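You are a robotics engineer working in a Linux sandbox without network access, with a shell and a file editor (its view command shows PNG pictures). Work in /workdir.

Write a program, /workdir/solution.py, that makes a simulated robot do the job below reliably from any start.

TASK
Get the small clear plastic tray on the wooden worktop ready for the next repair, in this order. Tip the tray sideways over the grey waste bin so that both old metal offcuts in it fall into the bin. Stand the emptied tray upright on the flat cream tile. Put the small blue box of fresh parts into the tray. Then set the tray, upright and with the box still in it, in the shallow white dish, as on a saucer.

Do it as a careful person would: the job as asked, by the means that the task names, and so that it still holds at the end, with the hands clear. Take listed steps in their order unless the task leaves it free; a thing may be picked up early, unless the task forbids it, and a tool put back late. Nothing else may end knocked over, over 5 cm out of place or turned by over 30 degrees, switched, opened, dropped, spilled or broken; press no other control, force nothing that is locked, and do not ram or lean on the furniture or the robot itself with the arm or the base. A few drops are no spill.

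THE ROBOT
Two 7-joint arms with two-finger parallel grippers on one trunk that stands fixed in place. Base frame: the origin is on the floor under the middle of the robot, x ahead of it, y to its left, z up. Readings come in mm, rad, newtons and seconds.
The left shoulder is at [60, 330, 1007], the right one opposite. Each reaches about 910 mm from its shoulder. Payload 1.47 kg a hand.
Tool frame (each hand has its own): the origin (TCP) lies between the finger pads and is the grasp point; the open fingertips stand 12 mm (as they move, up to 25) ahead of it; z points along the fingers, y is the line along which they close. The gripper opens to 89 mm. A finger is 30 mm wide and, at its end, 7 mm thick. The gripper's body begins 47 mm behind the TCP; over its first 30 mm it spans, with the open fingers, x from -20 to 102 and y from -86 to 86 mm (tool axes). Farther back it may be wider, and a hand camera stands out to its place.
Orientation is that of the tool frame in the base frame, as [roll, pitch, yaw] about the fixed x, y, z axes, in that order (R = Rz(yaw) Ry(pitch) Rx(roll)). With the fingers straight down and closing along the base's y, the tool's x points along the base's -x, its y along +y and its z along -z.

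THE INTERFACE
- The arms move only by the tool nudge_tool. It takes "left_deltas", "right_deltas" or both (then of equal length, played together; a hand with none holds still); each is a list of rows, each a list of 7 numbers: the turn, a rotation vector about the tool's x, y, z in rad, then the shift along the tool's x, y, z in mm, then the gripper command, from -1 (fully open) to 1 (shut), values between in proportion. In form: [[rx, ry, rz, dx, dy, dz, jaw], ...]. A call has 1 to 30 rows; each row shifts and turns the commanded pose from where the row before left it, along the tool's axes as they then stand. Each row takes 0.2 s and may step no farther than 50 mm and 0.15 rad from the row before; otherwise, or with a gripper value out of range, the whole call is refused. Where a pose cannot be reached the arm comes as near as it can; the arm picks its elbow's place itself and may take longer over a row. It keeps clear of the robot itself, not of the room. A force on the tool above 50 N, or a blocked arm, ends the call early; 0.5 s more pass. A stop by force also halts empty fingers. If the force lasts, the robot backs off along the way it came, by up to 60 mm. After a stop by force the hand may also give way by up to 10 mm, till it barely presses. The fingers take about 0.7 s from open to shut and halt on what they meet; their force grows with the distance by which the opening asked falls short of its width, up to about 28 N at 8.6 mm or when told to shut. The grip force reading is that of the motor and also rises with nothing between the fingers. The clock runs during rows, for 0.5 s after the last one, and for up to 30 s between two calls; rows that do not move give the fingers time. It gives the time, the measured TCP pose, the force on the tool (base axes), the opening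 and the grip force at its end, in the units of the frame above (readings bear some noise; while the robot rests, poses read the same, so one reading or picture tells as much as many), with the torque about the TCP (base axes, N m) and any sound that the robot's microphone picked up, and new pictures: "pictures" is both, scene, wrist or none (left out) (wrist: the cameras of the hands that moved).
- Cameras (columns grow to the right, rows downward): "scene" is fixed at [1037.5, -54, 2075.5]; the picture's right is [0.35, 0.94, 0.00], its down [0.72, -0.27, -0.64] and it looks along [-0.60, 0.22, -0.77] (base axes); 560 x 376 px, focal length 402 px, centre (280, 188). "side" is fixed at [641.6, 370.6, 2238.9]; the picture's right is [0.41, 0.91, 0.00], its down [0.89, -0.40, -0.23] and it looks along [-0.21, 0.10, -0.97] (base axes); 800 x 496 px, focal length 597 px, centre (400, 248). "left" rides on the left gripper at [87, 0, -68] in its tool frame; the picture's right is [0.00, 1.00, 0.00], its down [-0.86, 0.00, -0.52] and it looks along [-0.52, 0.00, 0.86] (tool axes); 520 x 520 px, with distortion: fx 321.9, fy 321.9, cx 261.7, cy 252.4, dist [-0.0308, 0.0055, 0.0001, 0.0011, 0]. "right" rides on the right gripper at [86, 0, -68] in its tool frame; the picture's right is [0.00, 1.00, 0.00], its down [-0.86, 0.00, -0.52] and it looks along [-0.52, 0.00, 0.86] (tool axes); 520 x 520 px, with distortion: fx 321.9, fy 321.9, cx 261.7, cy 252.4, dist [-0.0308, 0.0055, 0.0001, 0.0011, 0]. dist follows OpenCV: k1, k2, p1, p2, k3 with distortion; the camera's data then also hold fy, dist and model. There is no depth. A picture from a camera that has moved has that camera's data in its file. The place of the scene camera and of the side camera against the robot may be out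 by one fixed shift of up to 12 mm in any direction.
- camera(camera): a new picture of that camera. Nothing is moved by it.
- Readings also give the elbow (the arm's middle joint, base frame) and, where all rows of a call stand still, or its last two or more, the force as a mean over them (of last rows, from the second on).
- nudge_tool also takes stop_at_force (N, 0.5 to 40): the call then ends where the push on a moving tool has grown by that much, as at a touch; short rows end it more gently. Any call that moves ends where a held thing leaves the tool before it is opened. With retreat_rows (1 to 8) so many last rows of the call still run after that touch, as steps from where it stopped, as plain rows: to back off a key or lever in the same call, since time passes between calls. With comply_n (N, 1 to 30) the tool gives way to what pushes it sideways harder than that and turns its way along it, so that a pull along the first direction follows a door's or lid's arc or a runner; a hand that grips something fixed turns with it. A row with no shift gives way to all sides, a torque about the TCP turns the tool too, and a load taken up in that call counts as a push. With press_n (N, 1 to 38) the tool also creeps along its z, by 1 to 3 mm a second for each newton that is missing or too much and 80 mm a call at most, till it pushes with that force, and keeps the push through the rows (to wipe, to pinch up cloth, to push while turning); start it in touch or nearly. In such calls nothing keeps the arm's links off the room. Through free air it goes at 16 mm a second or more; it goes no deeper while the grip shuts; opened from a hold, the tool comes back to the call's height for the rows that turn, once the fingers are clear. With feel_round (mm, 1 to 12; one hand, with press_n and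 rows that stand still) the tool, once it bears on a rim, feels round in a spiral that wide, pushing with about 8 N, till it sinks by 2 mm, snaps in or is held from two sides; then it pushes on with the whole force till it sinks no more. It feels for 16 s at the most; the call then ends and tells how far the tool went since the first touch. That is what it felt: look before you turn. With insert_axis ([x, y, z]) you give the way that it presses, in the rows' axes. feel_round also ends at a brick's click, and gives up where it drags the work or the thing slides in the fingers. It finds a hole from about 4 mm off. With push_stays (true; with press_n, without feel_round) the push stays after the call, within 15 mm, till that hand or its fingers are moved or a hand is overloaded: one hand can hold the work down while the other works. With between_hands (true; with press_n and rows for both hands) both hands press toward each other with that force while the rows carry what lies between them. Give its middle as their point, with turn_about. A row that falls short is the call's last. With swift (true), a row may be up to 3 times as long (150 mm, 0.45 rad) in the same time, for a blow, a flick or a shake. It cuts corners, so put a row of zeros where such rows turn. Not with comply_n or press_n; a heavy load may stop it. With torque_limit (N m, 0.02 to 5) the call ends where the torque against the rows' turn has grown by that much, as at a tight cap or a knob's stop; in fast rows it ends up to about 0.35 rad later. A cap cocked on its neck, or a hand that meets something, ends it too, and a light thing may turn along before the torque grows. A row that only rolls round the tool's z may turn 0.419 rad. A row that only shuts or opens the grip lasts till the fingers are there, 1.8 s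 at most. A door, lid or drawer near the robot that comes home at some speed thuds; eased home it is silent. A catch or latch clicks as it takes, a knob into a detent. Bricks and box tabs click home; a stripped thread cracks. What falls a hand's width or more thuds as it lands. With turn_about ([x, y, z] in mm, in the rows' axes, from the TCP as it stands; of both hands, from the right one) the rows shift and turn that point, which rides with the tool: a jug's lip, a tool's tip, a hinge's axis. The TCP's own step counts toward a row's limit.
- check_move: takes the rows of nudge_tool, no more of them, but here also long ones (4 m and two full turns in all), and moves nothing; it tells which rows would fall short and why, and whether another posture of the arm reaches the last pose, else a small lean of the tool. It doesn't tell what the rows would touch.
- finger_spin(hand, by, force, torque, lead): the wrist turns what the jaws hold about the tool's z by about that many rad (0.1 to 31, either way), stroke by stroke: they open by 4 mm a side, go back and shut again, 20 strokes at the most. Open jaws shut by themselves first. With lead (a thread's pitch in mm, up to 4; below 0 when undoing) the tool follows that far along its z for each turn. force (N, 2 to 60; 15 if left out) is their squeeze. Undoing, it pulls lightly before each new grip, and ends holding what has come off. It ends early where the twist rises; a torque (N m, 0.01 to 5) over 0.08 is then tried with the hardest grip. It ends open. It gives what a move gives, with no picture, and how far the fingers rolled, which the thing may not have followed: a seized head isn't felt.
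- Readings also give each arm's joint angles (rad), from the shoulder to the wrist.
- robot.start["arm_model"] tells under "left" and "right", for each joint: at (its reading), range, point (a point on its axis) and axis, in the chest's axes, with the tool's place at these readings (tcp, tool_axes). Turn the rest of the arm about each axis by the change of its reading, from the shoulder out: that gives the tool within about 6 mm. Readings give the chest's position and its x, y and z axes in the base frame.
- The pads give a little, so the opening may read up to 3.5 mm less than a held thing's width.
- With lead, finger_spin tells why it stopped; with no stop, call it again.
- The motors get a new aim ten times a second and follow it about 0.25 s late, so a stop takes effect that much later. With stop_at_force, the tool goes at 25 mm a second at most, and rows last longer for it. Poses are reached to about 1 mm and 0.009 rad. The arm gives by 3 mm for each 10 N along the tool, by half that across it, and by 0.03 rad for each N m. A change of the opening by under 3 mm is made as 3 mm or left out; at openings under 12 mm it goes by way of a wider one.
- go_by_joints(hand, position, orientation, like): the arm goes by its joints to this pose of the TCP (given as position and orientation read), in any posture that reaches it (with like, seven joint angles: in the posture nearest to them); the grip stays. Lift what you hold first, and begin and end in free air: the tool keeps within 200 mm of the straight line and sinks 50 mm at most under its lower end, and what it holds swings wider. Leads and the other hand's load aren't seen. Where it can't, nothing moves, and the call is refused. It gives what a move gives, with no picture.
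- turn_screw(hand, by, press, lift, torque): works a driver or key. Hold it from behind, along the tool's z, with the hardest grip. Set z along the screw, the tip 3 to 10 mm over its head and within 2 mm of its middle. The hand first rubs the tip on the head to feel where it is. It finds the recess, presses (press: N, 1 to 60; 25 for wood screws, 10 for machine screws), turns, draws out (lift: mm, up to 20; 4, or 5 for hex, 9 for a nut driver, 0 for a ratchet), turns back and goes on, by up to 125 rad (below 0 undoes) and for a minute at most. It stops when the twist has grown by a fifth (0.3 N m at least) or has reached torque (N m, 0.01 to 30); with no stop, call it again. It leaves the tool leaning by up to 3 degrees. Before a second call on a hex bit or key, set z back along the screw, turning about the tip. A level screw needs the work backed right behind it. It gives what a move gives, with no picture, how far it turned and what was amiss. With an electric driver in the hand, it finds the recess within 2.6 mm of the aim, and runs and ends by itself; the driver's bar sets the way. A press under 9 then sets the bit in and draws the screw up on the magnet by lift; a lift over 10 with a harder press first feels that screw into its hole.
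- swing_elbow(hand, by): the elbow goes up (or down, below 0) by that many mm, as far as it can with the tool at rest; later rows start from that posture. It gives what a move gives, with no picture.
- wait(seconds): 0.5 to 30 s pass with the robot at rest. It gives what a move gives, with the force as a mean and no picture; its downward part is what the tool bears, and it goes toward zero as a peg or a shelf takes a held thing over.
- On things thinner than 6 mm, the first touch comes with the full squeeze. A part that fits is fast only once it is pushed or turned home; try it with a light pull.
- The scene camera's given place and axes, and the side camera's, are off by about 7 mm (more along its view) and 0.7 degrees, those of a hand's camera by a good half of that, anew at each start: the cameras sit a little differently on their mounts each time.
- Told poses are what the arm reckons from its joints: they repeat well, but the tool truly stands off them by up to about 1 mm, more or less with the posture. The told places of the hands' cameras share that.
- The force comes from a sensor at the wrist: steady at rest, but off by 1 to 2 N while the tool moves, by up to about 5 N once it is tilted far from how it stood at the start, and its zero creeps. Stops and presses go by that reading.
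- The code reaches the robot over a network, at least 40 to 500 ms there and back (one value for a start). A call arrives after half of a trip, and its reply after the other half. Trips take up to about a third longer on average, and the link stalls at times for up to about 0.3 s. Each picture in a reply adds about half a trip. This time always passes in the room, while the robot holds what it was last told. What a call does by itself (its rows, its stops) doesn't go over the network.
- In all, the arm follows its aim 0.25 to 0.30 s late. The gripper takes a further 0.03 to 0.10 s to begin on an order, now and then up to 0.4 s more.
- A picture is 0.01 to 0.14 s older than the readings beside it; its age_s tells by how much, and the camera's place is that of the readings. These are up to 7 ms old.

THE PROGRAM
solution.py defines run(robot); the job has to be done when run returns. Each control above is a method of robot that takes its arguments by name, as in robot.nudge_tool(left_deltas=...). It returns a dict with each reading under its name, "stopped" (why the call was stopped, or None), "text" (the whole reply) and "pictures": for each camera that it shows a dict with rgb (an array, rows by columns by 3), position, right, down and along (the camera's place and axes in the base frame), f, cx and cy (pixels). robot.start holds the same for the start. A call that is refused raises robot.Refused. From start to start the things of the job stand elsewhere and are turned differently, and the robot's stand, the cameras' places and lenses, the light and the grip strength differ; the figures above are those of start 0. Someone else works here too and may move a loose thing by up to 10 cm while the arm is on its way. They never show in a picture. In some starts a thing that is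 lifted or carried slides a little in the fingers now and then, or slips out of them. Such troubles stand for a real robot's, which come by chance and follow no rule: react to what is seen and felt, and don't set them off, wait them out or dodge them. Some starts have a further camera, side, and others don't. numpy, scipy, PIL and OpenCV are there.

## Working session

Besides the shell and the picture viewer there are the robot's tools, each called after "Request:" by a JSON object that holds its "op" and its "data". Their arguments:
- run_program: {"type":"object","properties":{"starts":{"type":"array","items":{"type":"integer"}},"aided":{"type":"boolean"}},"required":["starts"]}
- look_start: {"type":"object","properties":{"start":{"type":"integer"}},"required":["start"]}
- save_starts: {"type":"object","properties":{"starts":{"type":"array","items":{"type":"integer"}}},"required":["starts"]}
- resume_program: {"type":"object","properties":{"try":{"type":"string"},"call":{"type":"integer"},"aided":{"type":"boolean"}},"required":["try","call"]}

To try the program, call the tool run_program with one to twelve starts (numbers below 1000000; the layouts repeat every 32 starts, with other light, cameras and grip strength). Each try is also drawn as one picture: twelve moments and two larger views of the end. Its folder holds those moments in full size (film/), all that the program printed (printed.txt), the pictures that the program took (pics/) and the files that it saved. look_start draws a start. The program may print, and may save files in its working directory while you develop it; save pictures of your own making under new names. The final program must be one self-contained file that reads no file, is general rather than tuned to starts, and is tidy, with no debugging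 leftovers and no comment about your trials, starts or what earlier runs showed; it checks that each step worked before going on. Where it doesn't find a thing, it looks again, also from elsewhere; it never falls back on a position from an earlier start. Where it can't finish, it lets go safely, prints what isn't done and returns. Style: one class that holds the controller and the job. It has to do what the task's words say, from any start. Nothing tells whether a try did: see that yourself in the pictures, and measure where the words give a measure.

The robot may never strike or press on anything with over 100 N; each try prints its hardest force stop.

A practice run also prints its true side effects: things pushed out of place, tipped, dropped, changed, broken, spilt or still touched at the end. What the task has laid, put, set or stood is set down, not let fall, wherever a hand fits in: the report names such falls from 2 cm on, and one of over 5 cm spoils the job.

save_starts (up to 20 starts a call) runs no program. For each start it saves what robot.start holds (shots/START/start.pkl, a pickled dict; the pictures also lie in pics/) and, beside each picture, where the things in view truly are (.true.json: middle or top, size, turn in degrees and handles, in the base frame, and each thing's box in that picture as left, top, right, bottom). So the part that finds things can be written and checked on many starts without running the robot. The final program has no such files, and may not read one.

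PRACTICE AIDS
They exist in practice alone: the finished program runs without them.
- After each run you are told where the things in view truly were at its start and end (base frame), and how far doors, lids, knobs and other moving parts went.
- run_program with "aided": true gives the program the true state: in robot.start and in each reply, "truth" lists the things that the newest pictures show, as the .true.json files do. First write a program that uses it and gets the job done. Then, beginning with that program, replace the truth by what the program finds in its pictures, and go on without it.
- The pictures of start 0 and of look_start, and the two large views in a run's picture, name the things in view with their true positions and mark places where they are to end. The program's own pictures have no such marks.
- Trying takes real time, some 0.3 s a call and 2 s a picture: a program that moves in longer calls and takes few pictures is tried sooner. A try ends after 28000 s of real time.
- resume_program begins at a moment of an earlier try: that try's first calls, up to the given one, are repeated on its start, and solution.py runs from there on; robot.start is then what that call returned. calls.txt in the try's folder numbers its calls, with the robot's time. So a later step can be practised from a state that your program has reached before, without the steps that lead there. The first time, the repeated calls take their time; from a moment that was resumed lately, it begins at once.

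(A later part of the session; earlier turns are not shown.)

Request:
{"op": "run_program", "data": {"starts": [93,94,96,97,98,99,100,101,102,103,104,105]}}

```text
start 93: the program ran to its end; ended at 177 s after 108 calls; force stops 0; side effects: none; picture: runs/030_start93/film.png
truly, at the start (base frame, mm): screw tray middle [713.0, -146.0, 904.0], turned -119.0 degrees; waste bin middle [513.0, 8.0, 1030.0], turned 40.0 degrees; ceramic soldering tile middle [696.0, -301.0, 901.0], turned 52.0 degrees; motors box middle [808.0, -52.0, 912.0], turned 140.0 degrees; screw tray top [713.0, -146.0, 899.0], turned -119.0 degrees; parts dish middle [896.0, -122.0, 903.0], turned 45.0 degrees
truly, at the end (base frame, mm): screw tray middle [896.0, -122.0, 908.0], turned 135.0 degrees; waste bin middle [513.0, 8.0, 1030.0], turned 40.0 degrees; ceramic soldering tile middle [696.0, -301.0, 901.0], turned 52.0 degrees; motors box middle [894.0, -121.0, 920.0], turned 138.0 degrees; screw tray top [896.0, -122.0, 903.0], turned 135.0 degrees; parts dish middle [896.0, -122.0, 903.0], turned 45.0 degrees
truly, parts that move: cameras drawer slides from 0 (shut) to 130 (open) mm: 0 at the start, 0 to 0 on the way, 0 at the end; motors drawer slides from 0 (shut) to 130 (open) mm: 0 at the start, 0 to 0 on the way, 0 at the end; boards drawer slides from 0 (shut) to 130 (open) mm: 0 at the start, 0 to 0 on the way, 0 at the end; shields drawer slides from 0 (shut) to 130 (open) mm: 0 at the start, 0 to 0 on the way, 0 at the end; kitchen scale tare button slides from 0 (shut) to 2 (open) mm: -0 at the start, -0 to -0 on the way, -0 at the end; grey cupboard drawer slides from 0 (shut) to 475 (open) mm: 0 at the start, 0 to 0 on the way, 0 at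 the end; picks drawer slides from 0 (shut) to 130 (open) mm: 0 at the start, 0 to 0 on the way, 0 at the end; tested drawer slides from 0 (shut) to 130 (open) mm: 0 at the start, 0 to 0 on the way, 0 at the end
The job is done.

start 94: the program ran to its end; ended at 259 s after 119 calls; force stops 1, the hardest at 69 N; side effects: bin was pushed out of place; picture: runs/030_start94/film.png
truly, at the start (base frame, mm): screw tray middle [752.0, -114.0, 904.0], turned 16.0 degrees; waste bin middle [513.0, -21.0, 1030.0], turned 168.0 degrees; metal offcut middle [747.0, -99.0, 900.0], turned 16.0 degrees; ceramic soldering tile middle [718.0, -272.0, 901.0], turned 10.0 degrees; motors box middle [838.0, -22.0, 912.0], turned -132.0 degrees; screw tray top [752.0, -114.0, 899.0], turned 16.0 degrees; parts dish middle [876.0, -148.0, 903.0], turned 38.0 degrees; cable box middle [831.0, 173.0, 1337.0], turned -42.0 degrees
truly, at the end (base frame, mm): screw tray middle [876.0, -148.0, 908.0], turned -52.0 degrees; waste bin middle [568.0, 15.0, 1030.0], turned 172.0 degrees; metal offcut middle [533.0, 31.0, 900.0], turned 144.0 degrees; ceramic soldering tile middle [718.0, -272.0, 901.0], turned 10.0 degrees; motors box middle [872.0, -148.0, 920.0], turned -141.0 degrees; screw tray top [876.0, -148.0, 903.0], turned -52.0 degrees; parts dish middle [876.0, -148.0, 903.0], turned 38.0 degrees; cable box middle [831.0, 173.0, 1337.0], turned -42.0 degrees
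truly, parts that move: cameras drawer slides from 0 (shut) to 130 (open) mm: 0 at the start, 0 to 0 on the way, 0 at the end; motors drawer slides from 0 (shut) to 130 (open) mm: 0 at the start, 0 to 0 on the way, 0 at the end; shields drawer slides from 0 (shut) to 130 (open) mm: 0 at the start, 0 to 0 on the way, 0 at the end; kitchen scale tare button slides from 0 (shut) to 2 (open) mm: -0 at the start, -0 to -0 on the way, -0 at the end; grey cupboard drawer slides from 0 (shut) to 475 (open) mm: 0 at the start, 0 to 0 on the way, 0 at the end; picks drawer slides from 0 (shut) to 130 (open) mm: 0 at the start, 0 to 0 on the way, 0 at the end; tested drawer slides from 0 (shut) to 130 (open) mm: 0 at the start, 0 to 0 on the way, 0 at the end; boards drawer slides from 0 (shut) to 130 (open) mm: 0 at the start, 0 to 0 on the way, 0 at the end
The job is done.

start 96: the program ran to its end; ended at 220 s after 142 calls; force stops 0; side effects: none; picture: runs/030_start96/film.png
truly, at the start (base frame, mm): screw tray middle [559.0, 433.0, 904.0], turned 21.0 degrees; waste bin middle [336.0, 547.0, 1030.0], turned 87.0 degrees; ceramic soldering tile middle [717.0, 443.0, 901.0], turned 22.0 degrees; motors box middle [515.0, 553.0, 912.0], turned 137.0 degrees; screw tray top [559.0, 433.0, 899.0], turned 21.0 degrees; parts dish middle [763.0, 570.0, 903.0], turned 90.0 degrees
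truly, at the end (base frame, mm): screw tray middle [729.0, 572.0, 908.0], turned -14.0 degrees; waste bin middle [336.0, 547.0, 1030.0], turned 87.0 degrees; ceramic soldering tile middle [717.0, 443.0, 901.0], turned 22.0 degrees; motors box middle [726.0, 556.0, 920.0], turned 77.0 degrees; screw tray top [729.0, 572.0, 903.0], turned -14.0 degrees; parts dish middle [730.0, 572.0, 903.0], turned 75.0 degrees
truly, parts that move: cameras drawer slides from 0 (shut) to 130 (open) mm: 0 at the start, 0 to 0 on the way, 0 at the end; motors drawer slides from 0 (shut) to 130 (open) mm: 0 at the start, 0 to 0 on the way, 0 at the end; kitchen scale tare button slides from 0 (shut) to 2 (open) mm: -0 at the start, -0 to -0 on the way, -0 at the end; shields drawer slides from 0 (shut) to 130 (open) mm: 0 at the start, 0 to 0 on the way, 0 at the end; boards drawer slides from 0 (shut) to 130 (open) mm: 0 at the start, 0 to 0 on the way, 0 at the end; grey cupboard drawer slides from 0 (shut) to 475 (open) mm: 0 at the start, 0 to 0 on the way, 0 at the end; picks drawer slides from 0 (shut) to 130 (open) mm: 0 at the start, 0 to 0 on the way, 0 at the end; tested drawer slides from 0 (shut) to 130 (open) mm: 0 at the start, 0 to 0 on the way, 0 at the end
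The job is done.

start 97: the program ran to its end; ended at 269 s after 127 calls; force stops 0; side effects: none; picture: runs/030_start97/film.png
truly, at the start (base frame, mm): screw tray middle [764.0, -35.0, 904.0], turned -85.0 degrees; waste bin middle [535.0, 11.0, 1030.0], turned -137.0 degrees; ceramic soldering tile middle [767.0, -269.0, 901.0], turned -106.0 degrees; motors box middle [666.0, -161.0, 912.0], turned 46.0 degrees; screw tray top [764.0, -35.0, 899.0], turned -85.0 degrees; parts dish middle [876.0, -141.0, 903.0], turned 45.0 degrees; cable box middle [831.0, 244.0, 1337.0], turned -42.0 degrees
truly, at the end (base frame, mm): screw tray middle [843.0, -119.0, 908.0], turned -62.0 degrees; waste bin middle [535.0, 11.0, 1030.0], turned -137.0 degrees; ceramic soldering tile middle [767.0, -269.0, 901.0], turned -106.0 degrees; motors box middle [844.0, -118.0, 920.0], turned 117.0 degrees; screw tray top [843.0, -119.0, 903.0], turned -62.0 degrees; parts dish middle [845.0, -118.0, 903.0], turned 28.0 degrees; cable box middle [831.0, 244.0, 1337.0], turned -42.0 degrees
truly, parts that move: cameras drawer slides from 0 (shut) to 130 (open) mm: 0 at the start, 0 to 0 on the way, 0 at the end; motors drawer slides from 0 (shut) to 130 (open) mm: 0 at the start, 0 to 0 on the way, 0 at the end; shields drawer slides from 0 (shut) to 130 (open) mm: 0 at the start, 0 to 0 on the way, 0 at the end; kitchen scale tare button slides from 0 (shut) to 2 (open) mm: -0 at the start, -0 to -0 on the way, -0 at the end; grey cupboard drawer slides from 0 (shut) to 475 (open) mm: 0 at the start, 0 to 0 on the way, 0 at the end; boards drawer slides from 0 (shut) to 130 (open) mm: 0 at the start, 0 to 0 on the way, 0 at the end; picks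 drawer slides from 0 (shut) to 130 (open) mm: 0 at the start, 0 to 0 on the way, 0 at the end; tested drawer slides from 0 (shut) to 130 (open) mm: 0 at the start, 0 to 0 on the way, 0 at the end
The job is done.

start 98: the program ran to its end; ended at 268 s after 139 calls; force stops 0; side effects: none; picture: runs/030_start98/film.png
truly, at the start (base frame, mm): screw tray middle [906.0, -142.0, 904.0], turned 64.0 degrees; waste bin middle [518.0, 39.0, 1030.0], turned 55.0 degrees; ceramic soldering tile middle [799.0, -307.0, 901.0], turned 67.0 degrees; motors box middle [627.0, -139.0, 912.0], turned 153.0 degrees; screw tray top [906.0, -142.0, 899.0], turned 64.0 degrees; parts dish middle [789.0, -52.0, 903.0], turned -35.0 degrees; masking tape middle [731.0, 259.0, 907.0], turned 45.0 degrees
truly, at the end (base frame, mm): screw tray middle [785.0, -51.0, 908.0], turned -125.0 degrees; waste bin middle [518.0, 39.0, 1030.0], turned 55.0 degrees; ceramic soldering tile middle [799.0, -307.0, 901.0], turned 67.0 degrees; motors box middle [779.0, -43.0, 920.0], turned -127.0 degrees; screw tray top [785.0, -51.0, 903.0], turned -125.0 degrees; parts dish middle [789.0, -52.0, 903.0], turned -35.0 degrees; masking tape middle [731.0, 259.0, 907.0], turned 45.0 degrees
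truly, parts that move: cameras drawer slides from 0 (shut) to 130 (open) mm: 0 at the start, 0 to 0 on the way, 0 at the end; motors drawer slides from 0 (shut) to 130 (open) mm: 0 at the start, 0 to 0 on the way, 0 at the end; kitchen scale tare button slides from 0 (shut) to 2 (open) mm: -0 at the start, -0 to -0 on the way, -0 at the end; shields drawer slides from 0 (shut) to 130 (open) mm: 0 at the start, 0 to 0 on the way, 0 at the end; grey cupboard drawer slides from 0 (shut) to 475 (open) mm: 0 at the start, 0 to 0 on the way, 0 at the end; boards drawer slides from 0 (shut) to 130 (open) mm: 0 at the start, 0 to 0 on the way, 0 at the end; picks drawer slides from 0 (shut) to 130 (open) mm: 0 at the start, 0 to 0 on the way, 0 at the end; tested drawer slides from 0 (shut) to 130 (open) mm: 0 at the start, 0 to 0 on the way, 0 at the end
The job is done.

start 99: the program ran to its end; ended at 199 s after 100 calls; force stops 0; side effects: none; picture: runs/030_start99/film.png
truly, at the start (base frame, mm): screw tray middle [631.0, -161.0, 904.0], turned 176.0 degrees; waste bin middle [508.0, 85.0, 1030.0], turned -53.0 degrees; ceramic soldering tile middle [721.0, -248.0, 901.0], turned -123.0 degrees; motors box middle [735.0, -42.0, 912.0], turned 100.0 degrees; screw tray top [631.0, -161.0, 899.0], turned 176.0 degrees; parts dish middle [818.0, -134.0, 903.0], turned 68.0 degrees
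truly, at the end (base frame, mm): screw tray middle [815.0, -138.0, 908.0], turned 158.0 degrees; waste bin middle [508.0, 85.0, 1030.0], turned -53.0 degrees; ceramic soldering tile middle [721.0, -248.0, 901.0], turned -123.0 degrees; motors box middle [811.0, -147.0, 920.0], turned 157.0 degrees; screw tray top [815.0, -138.0, 903.0], turned 158.0 degrees; parts dish middle [818.0, -134.0, 903.0], turned 67.0 degrees
truly, parts that move: cameras drawer slides from 0 (shut) to 130 (open) mm: 0 at the start, 0 to 0 on the way, 0 at the end; motors drawer slides from 0 (shut) to 130 (open) mm: 0 at the start, 0 to 0 on the way, 0 at the end; boards drawer slides from 0 (shut) to 130 (open) mm: 0 at the start, 0 to 0 on the way, 0 at the end; shields drawer slides from 0 (shut) to 130 (open) mm: 0 at the start, 0 to 0 on the way, 0 at the end; picks drawer slides from 0 (shut) to 130 (open) mm: 0 at the start, 0 to 0 on the way, 0 at the end; kitchen scale tare button slides from 0 (shut) to 2 (open) mm: -0 at the start, -0 to -0 on the way, -0 at the end; tested drawer slides from 0 (shut) to 130 (open) mm: 0 at the start, 0 to 0 on the way, 0 at the end; grey cupboard drawer slides from 0 (shut) to 475 (open) mm: 0 at the start, 0 to 0 on the way, 0 at the end
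The job is done.

start 100: the program ran to its end; ended at 248 s after 134 calls; force stops 0; side effects: none; picture: runs/030_start100/film.png
truly, at the start (base frame, mm): screw tray middle [610.0, 439.0, 904.0], turned -92.0 degrees; waste bin middle [386.0, 454.0, 1030.0], turned -171.0 degrees; ceramic soldering tile middle [692.0, 282.0, 901.0], turned 40.0 degrees; motors box middle [565.0, 516.0, 912.0], turned -119.0 degrees; screw tray top [610.0, 439.0, 899.0], turned -92.0 degrees; parts dish middle [739.0, 431.0, 903.0], turned -138.0 degrees; cable box middle [465.0, 710.0, 1337.0], turned 3.0 degrees
truly, at the end (base frame, mm): screw tray middle [737.0, 429.0, 908.0], turned 133.0 degrees; waste bin middle [386.0, 454.0, 1030.0], turned -171.0 degrees; ceramic soldering tile middle [692.0, 282.0, 901.0], turned 40.0 degrees; motors box middle [737.0, 430.0, 920.0], turned 133.0 degrees; screw tray top [737.0, 429.0, 903.0], turned 133.0 degrees; parts dish middle [739.0, 431.0, 903.0], turned -138.0 degrees; cable box middle [465.0, 710.0, 1337.0], turned 3.0 degrees
truly, parts that move: cameras drawer slides from 0 (shut) to 130 (open) mm: 0 at the start, 0 to 0 on the way, 0 at the end; motors drawer slides from 0 (shut) to 130 (open) mm: 0 at the start, 0 to 0 on the way, 0 at the end; kitchen scale tare button slides from 0 (shut) to 2 (open) mm: -0 at the start, -0 to -0 on the way, -0 at the end; shields drawer slides from 0 (shut) to 130 (open) mm: 0 at the start, 0 to 0 on the way, 0 at the end; boards drawer slides from 0 (shut) to 130 (open) mm: 0 at the start, 0 to 0 on the way, 0 at the end; grey cupboard drawer slides from 0 (shut) to 475 (open) mm: 0 at the start, 0 to 0 on the way, 0 at the end; picks drawer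 slides from 0 (shut) to 130 (open) mm: 0 at the start, 0 to 0 on the way, 0 at the end; tested drawer slides from 0 (shut) to 130 (open) mm: 0 at the start, 0 to 0 on the way, 0 at the end
The job is done.

start 101: the program ran to its end; ended at 280 s after 155 calls; force stops 0; side effects: none; picture: runs/030_start101/film.png
truly, at the start (base frame, mm): screw tray middle [751.0, -249.0, 904.0], turned -31.0 degrees; waste bin middle [540.0, 96.0, 1030.0], turned 45.0 degrees; ceramic soldering tile middle [642.0, -184.0, 901.0], turned 178.0 degrees; motors box middle [664.0, -47.0, 912.0], turned -83.0 degrees; screw tray top [751.0, -249.0, 899.0], turned -31.0 degrees; parts dish middle [863.0, -193.0, 903.0], turned -25.0 degrees; masking tape middle [724.0, 266.0, 907.0], turned 45.0 degrees
truly, at the end (base frame, mm): screw tray middle [866.0, -193.0, 908.0], turned -120.0 degrees; waste bin middle [540.0, 96.0, 1030.0], turned 45.0 degrees; ceramic soldering tile middle [642.0, -184.0, 901.0], turned 178.0 degrees; motors box middle [857.0, -185.0, 920.0], turned -121.0 degrees; screw tray top [866.0, -193.0, 903.0], turned -120.0 degrees; parts dish middle [865.0, -193.0, 903.0], turned -25.0 degrees; masking tape middle [724.0, 266.0, 907.0], turned 45.0 degrees
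truly, parts that move: cameras drawer slides from 0 (shut) to 130 (open) mm: 0 at the start, 0 to 0 on the way, 0 at the end; motors drawer slides from 0 (shut) to 130 (open) mm: 0 at the start, 0 to 0 on the way, 0 at the end; kitchen scale tare button slides from 0 (shut) to 2 (open) mm: -0 at the start, -0 to -0 on the way, -0 at the end; grey cupboard drawer slides from 0 (shut) to 475 (open) mm: 0 at the start, 0 to 0 on the way, 0 at the end; shields drawer slides from 0 (shut) to 130 (open) mm: 0 at the start, 0 to 0 on the way, 0 at the end; boards drawer slides from 0 (shut) to 130 (open) mm: 0 at the start, 0 to 0 on the way, 0 at the end; picks drawer slides from 0 (shut) to 130 (open) mm: 0 at the start, 0 to 0 on the way, 0 at the end; tested drawer slides from 0 (shut) to 130 (open) mm: 0 at the start, 0 to 0 on the way, 0 at the end
The job is done.

start 102: the program ran to its end; ended at 193 s after 114 calls; force stops 0; side effects: none; picture: runs/030_start102/film.png
truly, at the start (base frame, mm): screw tray middle [670.0, -146.0, 904.0], turned -32.0 degrees; waste bin middle [538.0, 108.0, 1030.0], turned -155.0 degrees; ceramic soldering tile middle [726.0, -245.0, 901.0], turned -155.0 degrees; motors box middle [798.0, -35.0, 912.0], turned -29.0 degrees; screw tray top [670.0, -146.0, 899.0], turned -32.0 degrees; parts dish middle [867.0, -132.0, 903.0], turned 45.0 degrees
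truly, at the end (base frame, mm): screw tray middle [839.0, -122.0, 908.0], turned -59.0 degrees; waste bin middle [538.0, 108.0, 1030.0], turned -155.0 degrees; ceramic soldering tile middle [726.0, -245.0, 901.0], turned -155.0 degrees; motors box middle [841.0, -122.0, 920.0], turned -58.0 degrees; screw tray top [839.0, -122.0, 903.0], turned -59.0 degrees; parts dish middle [839.0, -121.0, 903.0], turned 31.0 degrees
truly, parts that move: cameras drawer slides from 0 (shut) to 130 (open) mm: 0 at the start, 0 to 0 on the way, 0 at the end; motors drawer slides from 0 (shut) to 130 (open) mm: 0 at the start, 0 to 0 on the way, 0 at the end; boards drawer slides from 0 (shut) to 130 (open) mm: 0 at the start, 0 to 0 on the way, 0 at the end; shields drawer slides from 0 (shut) to 130 (open) mm: 0 at the start, 0 to 0 on the way, 0 at the end; picks drawer slides from 0 (shut) to 130 (open) mm: 0 at the start, 0 to 0 on the way, 0 at the end; kitchen scale tare button slides from 0 (shut) to 2 (open) mm: -0 at the start, -0 to -0 on the way, -0 at the end; tested drawer slides from 0 (shut) to 130 (open) mm: 0 at the start, 0 to 0 on the way, 0 at the end; cells drawer slides from 0 (shut) to 130 (open) mm: 0 at the start, 0 to 0 on the way, 0 at the end
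The job is done.

start 103: the program ran to its end; ended at 201 s after 126 calls; force stops 0; side effects: none; picture: runs/030_start103/film.png
truly, at the start (base frame, mm): screw tray middle [622.0, -170.0, 904.0], turned 99.0 degrees; waste bin middle [515.0, 12.0, 1030.0], turned 130.0 degrees; metal offcut middle [607.0, -173.0, 900.0], turned 99.0 degrees; metal offcut middle [636.0, -168.0, 900.0], turned 99.0 degrees; ceramic soldering tile middle [794.0, -308.0, 901.0], turned -73.0 degrees; motors box middle [775.0, -57.0, 912.0], turned 136.0 degrees; screw tray top [622.0, -170.0, 899.0], turned 99.0 degrees; parts dish middle [907.0, -172.0, 903.0], turned 45.0 degrees
truly, at the end (base frame, mm): screw tray middle [873.0, -159.0, 908.0], turned 117.0 degrees; waste bin middle [515.0, 12.0, 1030.0], turned 130.0 degrees; ceramic soldering tile middle [794.0, -308.0, 901.0], turned -73.0 degrees; motors box middle [873.0, -160.0, 920.0], turned -154.0 degrees; screw tray top [873.0, -159.0, 903.0], turned 117.0 degrees; parts dish middle [873.0, -160.0, 903.0], turned 28.0 degrees
truly, parts that move: cameras drawer slides from 0 (shut) to 130 (open) mm: 0 at the start, 0 to 0 on the way, 0 at the end; motors drawer slides from 0 (shut) to 130 (open) mm: 0 at the start, 0 to 0 on the way, 0 at the end; boards drawer slides from 0 (shut) to 130 (open) mm: 0 at the start, 0 to 0 on the way, 0 at the end; shields drawer slides from 0 (shut) to 130 (open) mm: 0 at the start, 0 to 0 on the way, 0 at the end; picks drawer slides from 0 (shut) to 130 (open) mm: 0 at the start, 0 to 0 on the way, 0 at the end; kitchen scale tare button slides from 0 (shut) to 2 (open) mm: -0 at the start, -0 to -0 on the way, -0 at the end; tested drawer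 slides from 0 (shut) to 130 (open) mm: 0 at the start, 0 to 0 on the way, 0 at the end; grey cupboard drawer slides from 0 (shut) to 475 (open) mm: 0 at the start, 0 to 0 on the way, 0 at the end
The job is done.

start 104: the program ran to its end; ended at 194 s after 124 calls; force stops 0; side effects: boxed motors tipped; picture: runs/030_start104/film.png
truly, at the start (base frame, mm): screw tray middle [645.0, -139.0, 904.0], turned 31.0 degrees; waste bin middle [523.0, 25.0, 1030.0], turned 34.0 degrees; ceramic soldering tile middle [698.0, -320.0, 901.0], turned 45.0 degrees; motors box middle [904.0, -167.0, 912.0], turned 30.0 degrees; screw tray top [645.0, -139.0, 899.0], turned 31.0 degrees; parts dish middle [786.0, -201.0, 903.0], turned -138.0 degrees; cable box middle [831.0, 173.0, 1337.0], turned -42.0 degrees; masking tape middle [684.0, 161.0, 907.0], turned 45.0 degrees
truly, at the end (base frame, mm): screw tray middle [786.0, -201.0, 908.0], turned -48.0 degrees; waste bin middle [523.0, 25.0, 1030.0], turned 34.0 degrees; ceramic soldering tile middle [698.0, -320.0, 901.0], turned 45.0 degrees; motors box middle [787.0, -200.0, 920.0], turned -48.0 degrees; screw tray top [786.0, -201.0, 903.0], turned -48.0 degrees; parts dish middle [786.0, -201.0, 903.0], turned -138.0 degrees; cable box middle [831.0, 173.0, 1337.0], turned -42.0 degrees; masking tape middle [684.0, 161.0, 907.0], turned 45.0 degrees
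truly, parts that move: cameras drawer slides from 0 (shut) to 130 (open) mm: 0 at the start, 0 to 0 on the way, 0 at the end; kitchen scale tare button slides from 0 (shut) to 2 (open) mm: -0 at the start, -0 to -0 on the way, -0 at the end; motors drawer slides from 0 (shut) to 130 (open) mm: 0 at the start, 0 to 0 on the way, 0 at the end; shields drawer slides from 0 (shut) to 130 (open) mm: 0 at the start, 0 to 0 on the way, 0 at the end; boards drawer slides from 0 (shut) to 130 (open) mm: 0 at the start, 0 to 0 on the way, 0 at the end; picks drawer slides from 0 (shut) to 130 (open) mm: 0 at the start, 0 to 0 on the way, 0 at the end; tested drawer slides from 0 (shut) to 130 (open) mm: 0 at the start, 0 to 0 on the way, 0 at the end; grey cupboard drawer slides from 0 (shut) to 475 (open) mm: 0 at the start, 0 to 0 on the way, 0 at the end
The job is done.

start 105: the program ran to its end; ended at 165 s after 101 calls; force stops 0; side effects: none; picture: runs/030_start105/film.png
truly, at the start (base frame, mm): screw tray middle [630.0, -156.0, 904.0], turned -33.0 degrees; waste bin middle [602.0, 95.0, 1030.0], turned -48.0 degrees; metal offcut middle [622.0, -169.0, 900.0], turned -33.0 degrees; ceramic soldering tile middle [774.0, -218.0, 901.0], turned -86.0 degrees; motors box middle [735.0, -61.0, 912.0], turned 68.0 degrees; screw tray top [630.0, -156.0, 899.0], turned -33.0 degrees; parts dish middle [886.0, -95.0, 903.0], turned -178.0 degrees
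truly, at the end (base frame, mm): screw tray middle [884.0, -97.0, 908.0], turned -88.0 degrees; waste bin middle [602.0, 95.0, 1030.0], turned -48.0 degrees; ceramic soldering tile middle [774.0, -218.0, 901.0], turned -86.0 degrees; motors box middle [882.0, -97.0, 920.0], turned 2.0 degrees; screw tray top [884.0, -97.0, 903.0], turned -88.0 degrees; parts dish middle [886.0, -95.0, 903.0], turned -178.0 degrees
truly, parts that move: cameras drawer slides from 0 (shut) to 130 (open) mm: 0 at the start, 0 to 0 on the way, 0 at the end; motors drawer slides from 0 (shut) to 130 (open) mm: 0 at the start, 0 to 0 on the way, 0 at the end; boards drawer slides from 0 (shut) to 130 (open) mm: 0 at the start, 0 to 0 on the way, 0 at the end; shields drawer slides from 0 (shut) to 130 (open) mm: 0 at the start, 0 to 0 on the way, 0 at the end; picks drawer slides from 0 (shut) to 130 (open) mm: 0 at the start, 0 to 0 on the way, 0 at the end; kitchen scale tare button slides from 0 (shut) to 2 (open) mm: -0 at the start, -0 to -0 on the way, -0 at the end; tested drawer slides from 0 (shut) to 130 (open) mm: 0 at the start, 0 to 0 on the way, 0 at the end; grey cupboard drawer slides from 0 (shut) to 475 (open) mm: 0 at the start, 0 to 0 on the way, 0 at the end
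The job is done.
```

View /workdir/runs/030_start94/film.png

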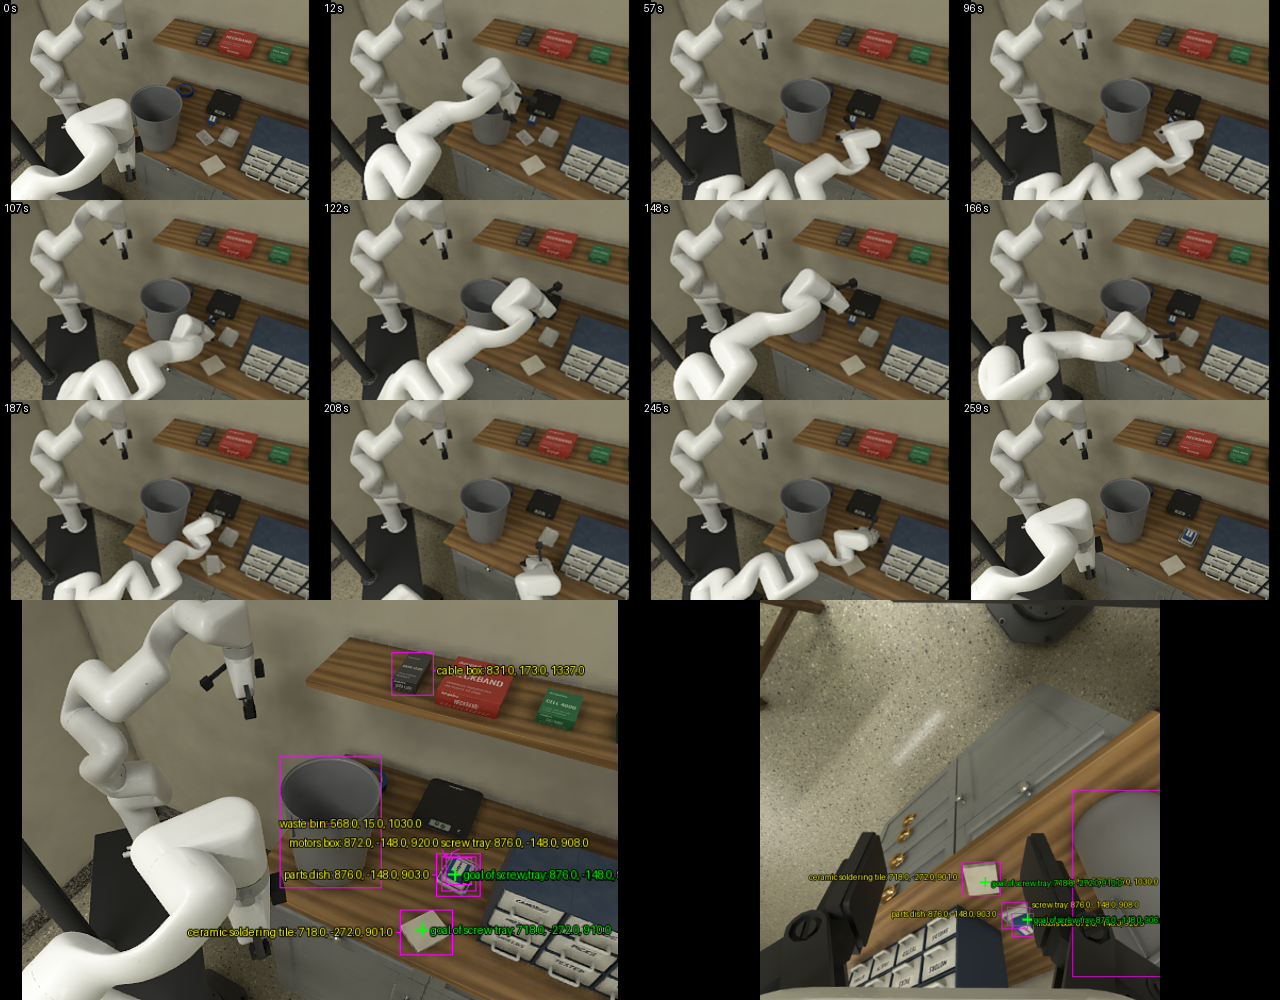

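View /workdir/runs/030_start104/film.png

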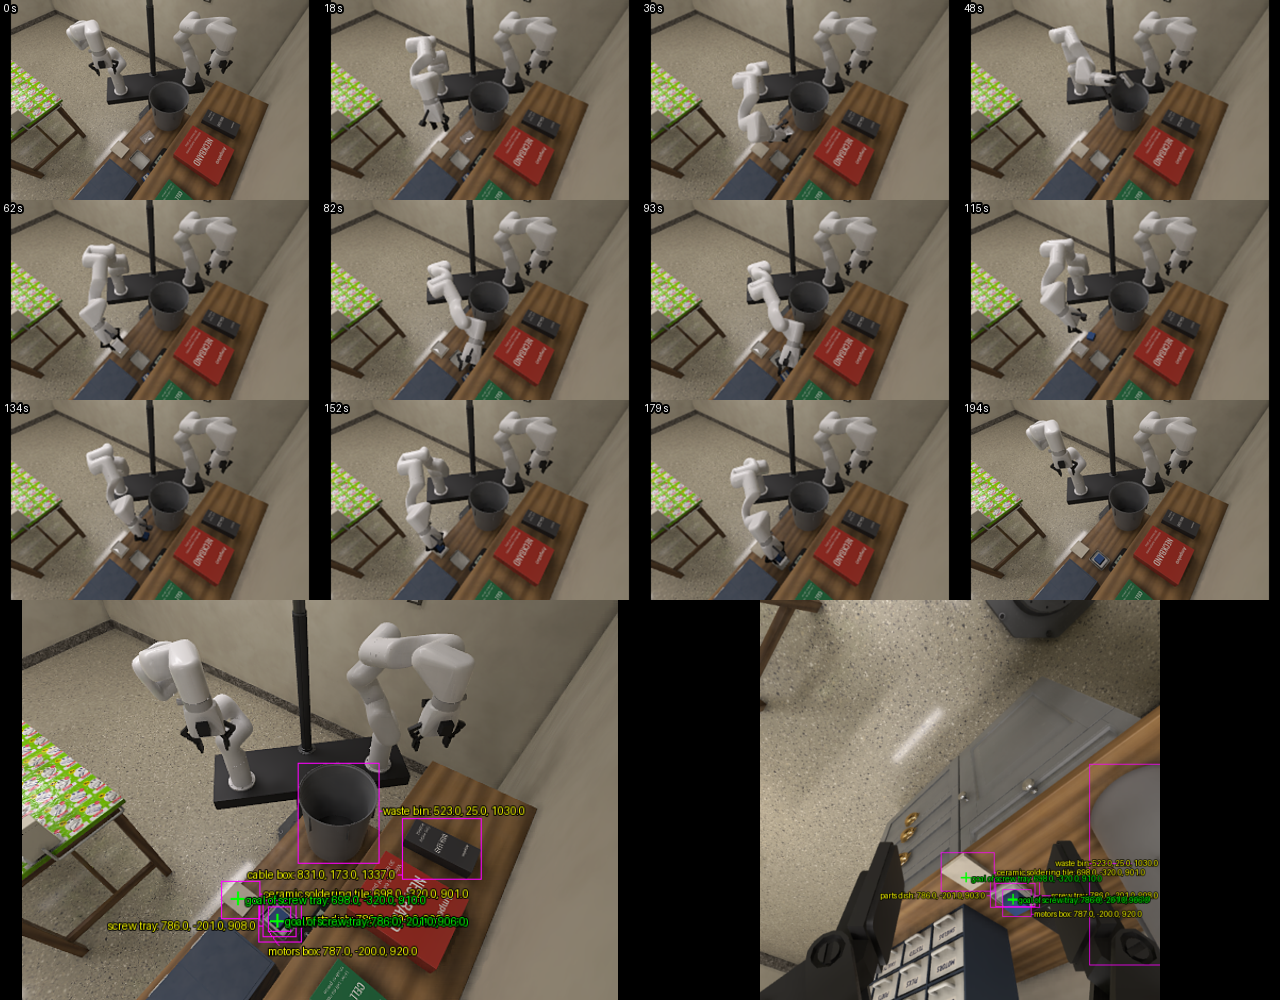

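```bash
cd /workdir; ls src dev; cat build.sh; wc -l src/*; ls runs/030_start94
```

```text
dev:
aid.py
base.py
e1.py
e2.py
real.py
resume.py
sab.py
sab2.py
x.py

src:
10_head.py
20_arm.py
30_see.py
32_find.py
40_steps.py
50_job.py
55_look.py
60_run.py
cd /workdir; cat src/[0-9]*.py > lib.py
if [ -n "$1" ]; then cat lib.py dev/base.py dev/$1.py > solution.py; fi
   183 src/10_head.py
   526 src/20_arm.py
   221 src/30_see.py
   340 src/32_find.py
    94 src/40_steps.py
   242 src/50_job.py
   206 src/55_look.py
   220 src/60_run.py
  2032 total
calls.txt
film
film.png
pics
printed.txt
solution.py
```

```bash
cd /workdir && cut -c1-170 runs/030_start94/calls.txt | sed -n 1,70p; cat runs/030_start94/printed.txt
```

```text
1 3.0 s nudge_tool
2 5.1 s go_by_joints
3 7.2 s go_by_joints
4 9.4 s go_by_joints
5 11.5 s go_by_joints
6 11.8 s camera
7 43.5 s nudge_tool
8 45.5 s go_by_joints
9 47.3 s go_by_joints
10 49.7 s go_by_joints
11 50.0 s camera
12 52.0 s nudge_tool
13 52.3 s camera
14 53.9 s nudge_tool
15 56.8 s nudge_tool
16 58.5 s nudge_tool
17 58.8 s camera
18 62.2 s nudge_tool
19 64.1 s nudge_tool
20 64.4 s camera
21 96.2 s nudge_tool
22 97.9 s go_by_joints
23 99.8 s go_by_joints
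24 101.5 s go_by_joints
25 101.8 s camera
26 103.7 s nudge_tool
27 104.0 s camera
28 105.7 s nudge_tool
29 107.0 s nudge_tool
30 108.2 s nudge_tool
31 109.5 s nudge_tool
32 112.4 s nudge_tool
33 113.8 s nudge_tool
34 114.2 s camera
35 119.4 s nudge_tool
36 119.7 s camera
37 122.4 s nudge_tool
38 122.8 s camera
39 125.7 s nudge_tool
40 126.0 s camera
41 126.8 s camera
42 131.0 s nudge_tool
43 131.3 s camera
44 133.2 s nudge_tool
45 133.5 s camera
46 134.3 s camera
47 140.2 s nudge_tool
48 144.5 s nudge_tool
49 144.8 s camera
50 147.7 s nudge_tool
51 148.0 s camera
52 150.5 s nudge_tool
53 150.9 s camera
54 153.0 s nudge_tool
55 153.3 s camera
56 154.9 s nudge_tool
57 157.0 s nudge_tool
58 160.8 s nudge_tool
59 162.3 s nudge_tool
60 164.4 s nudge_tool
61 166.2 s nudge_tool
62 166.6 s camera
63 170.7 s nudge_tool
64 172.6 s go_by_joints
65 174.6 s go_by_joints
66 174.9 s camera
67 177.3 s nudge_tool
68 177.6 s camera
69 179.2 s nudge_tool
70 180.5 s nudge_tool
The job is done.
```

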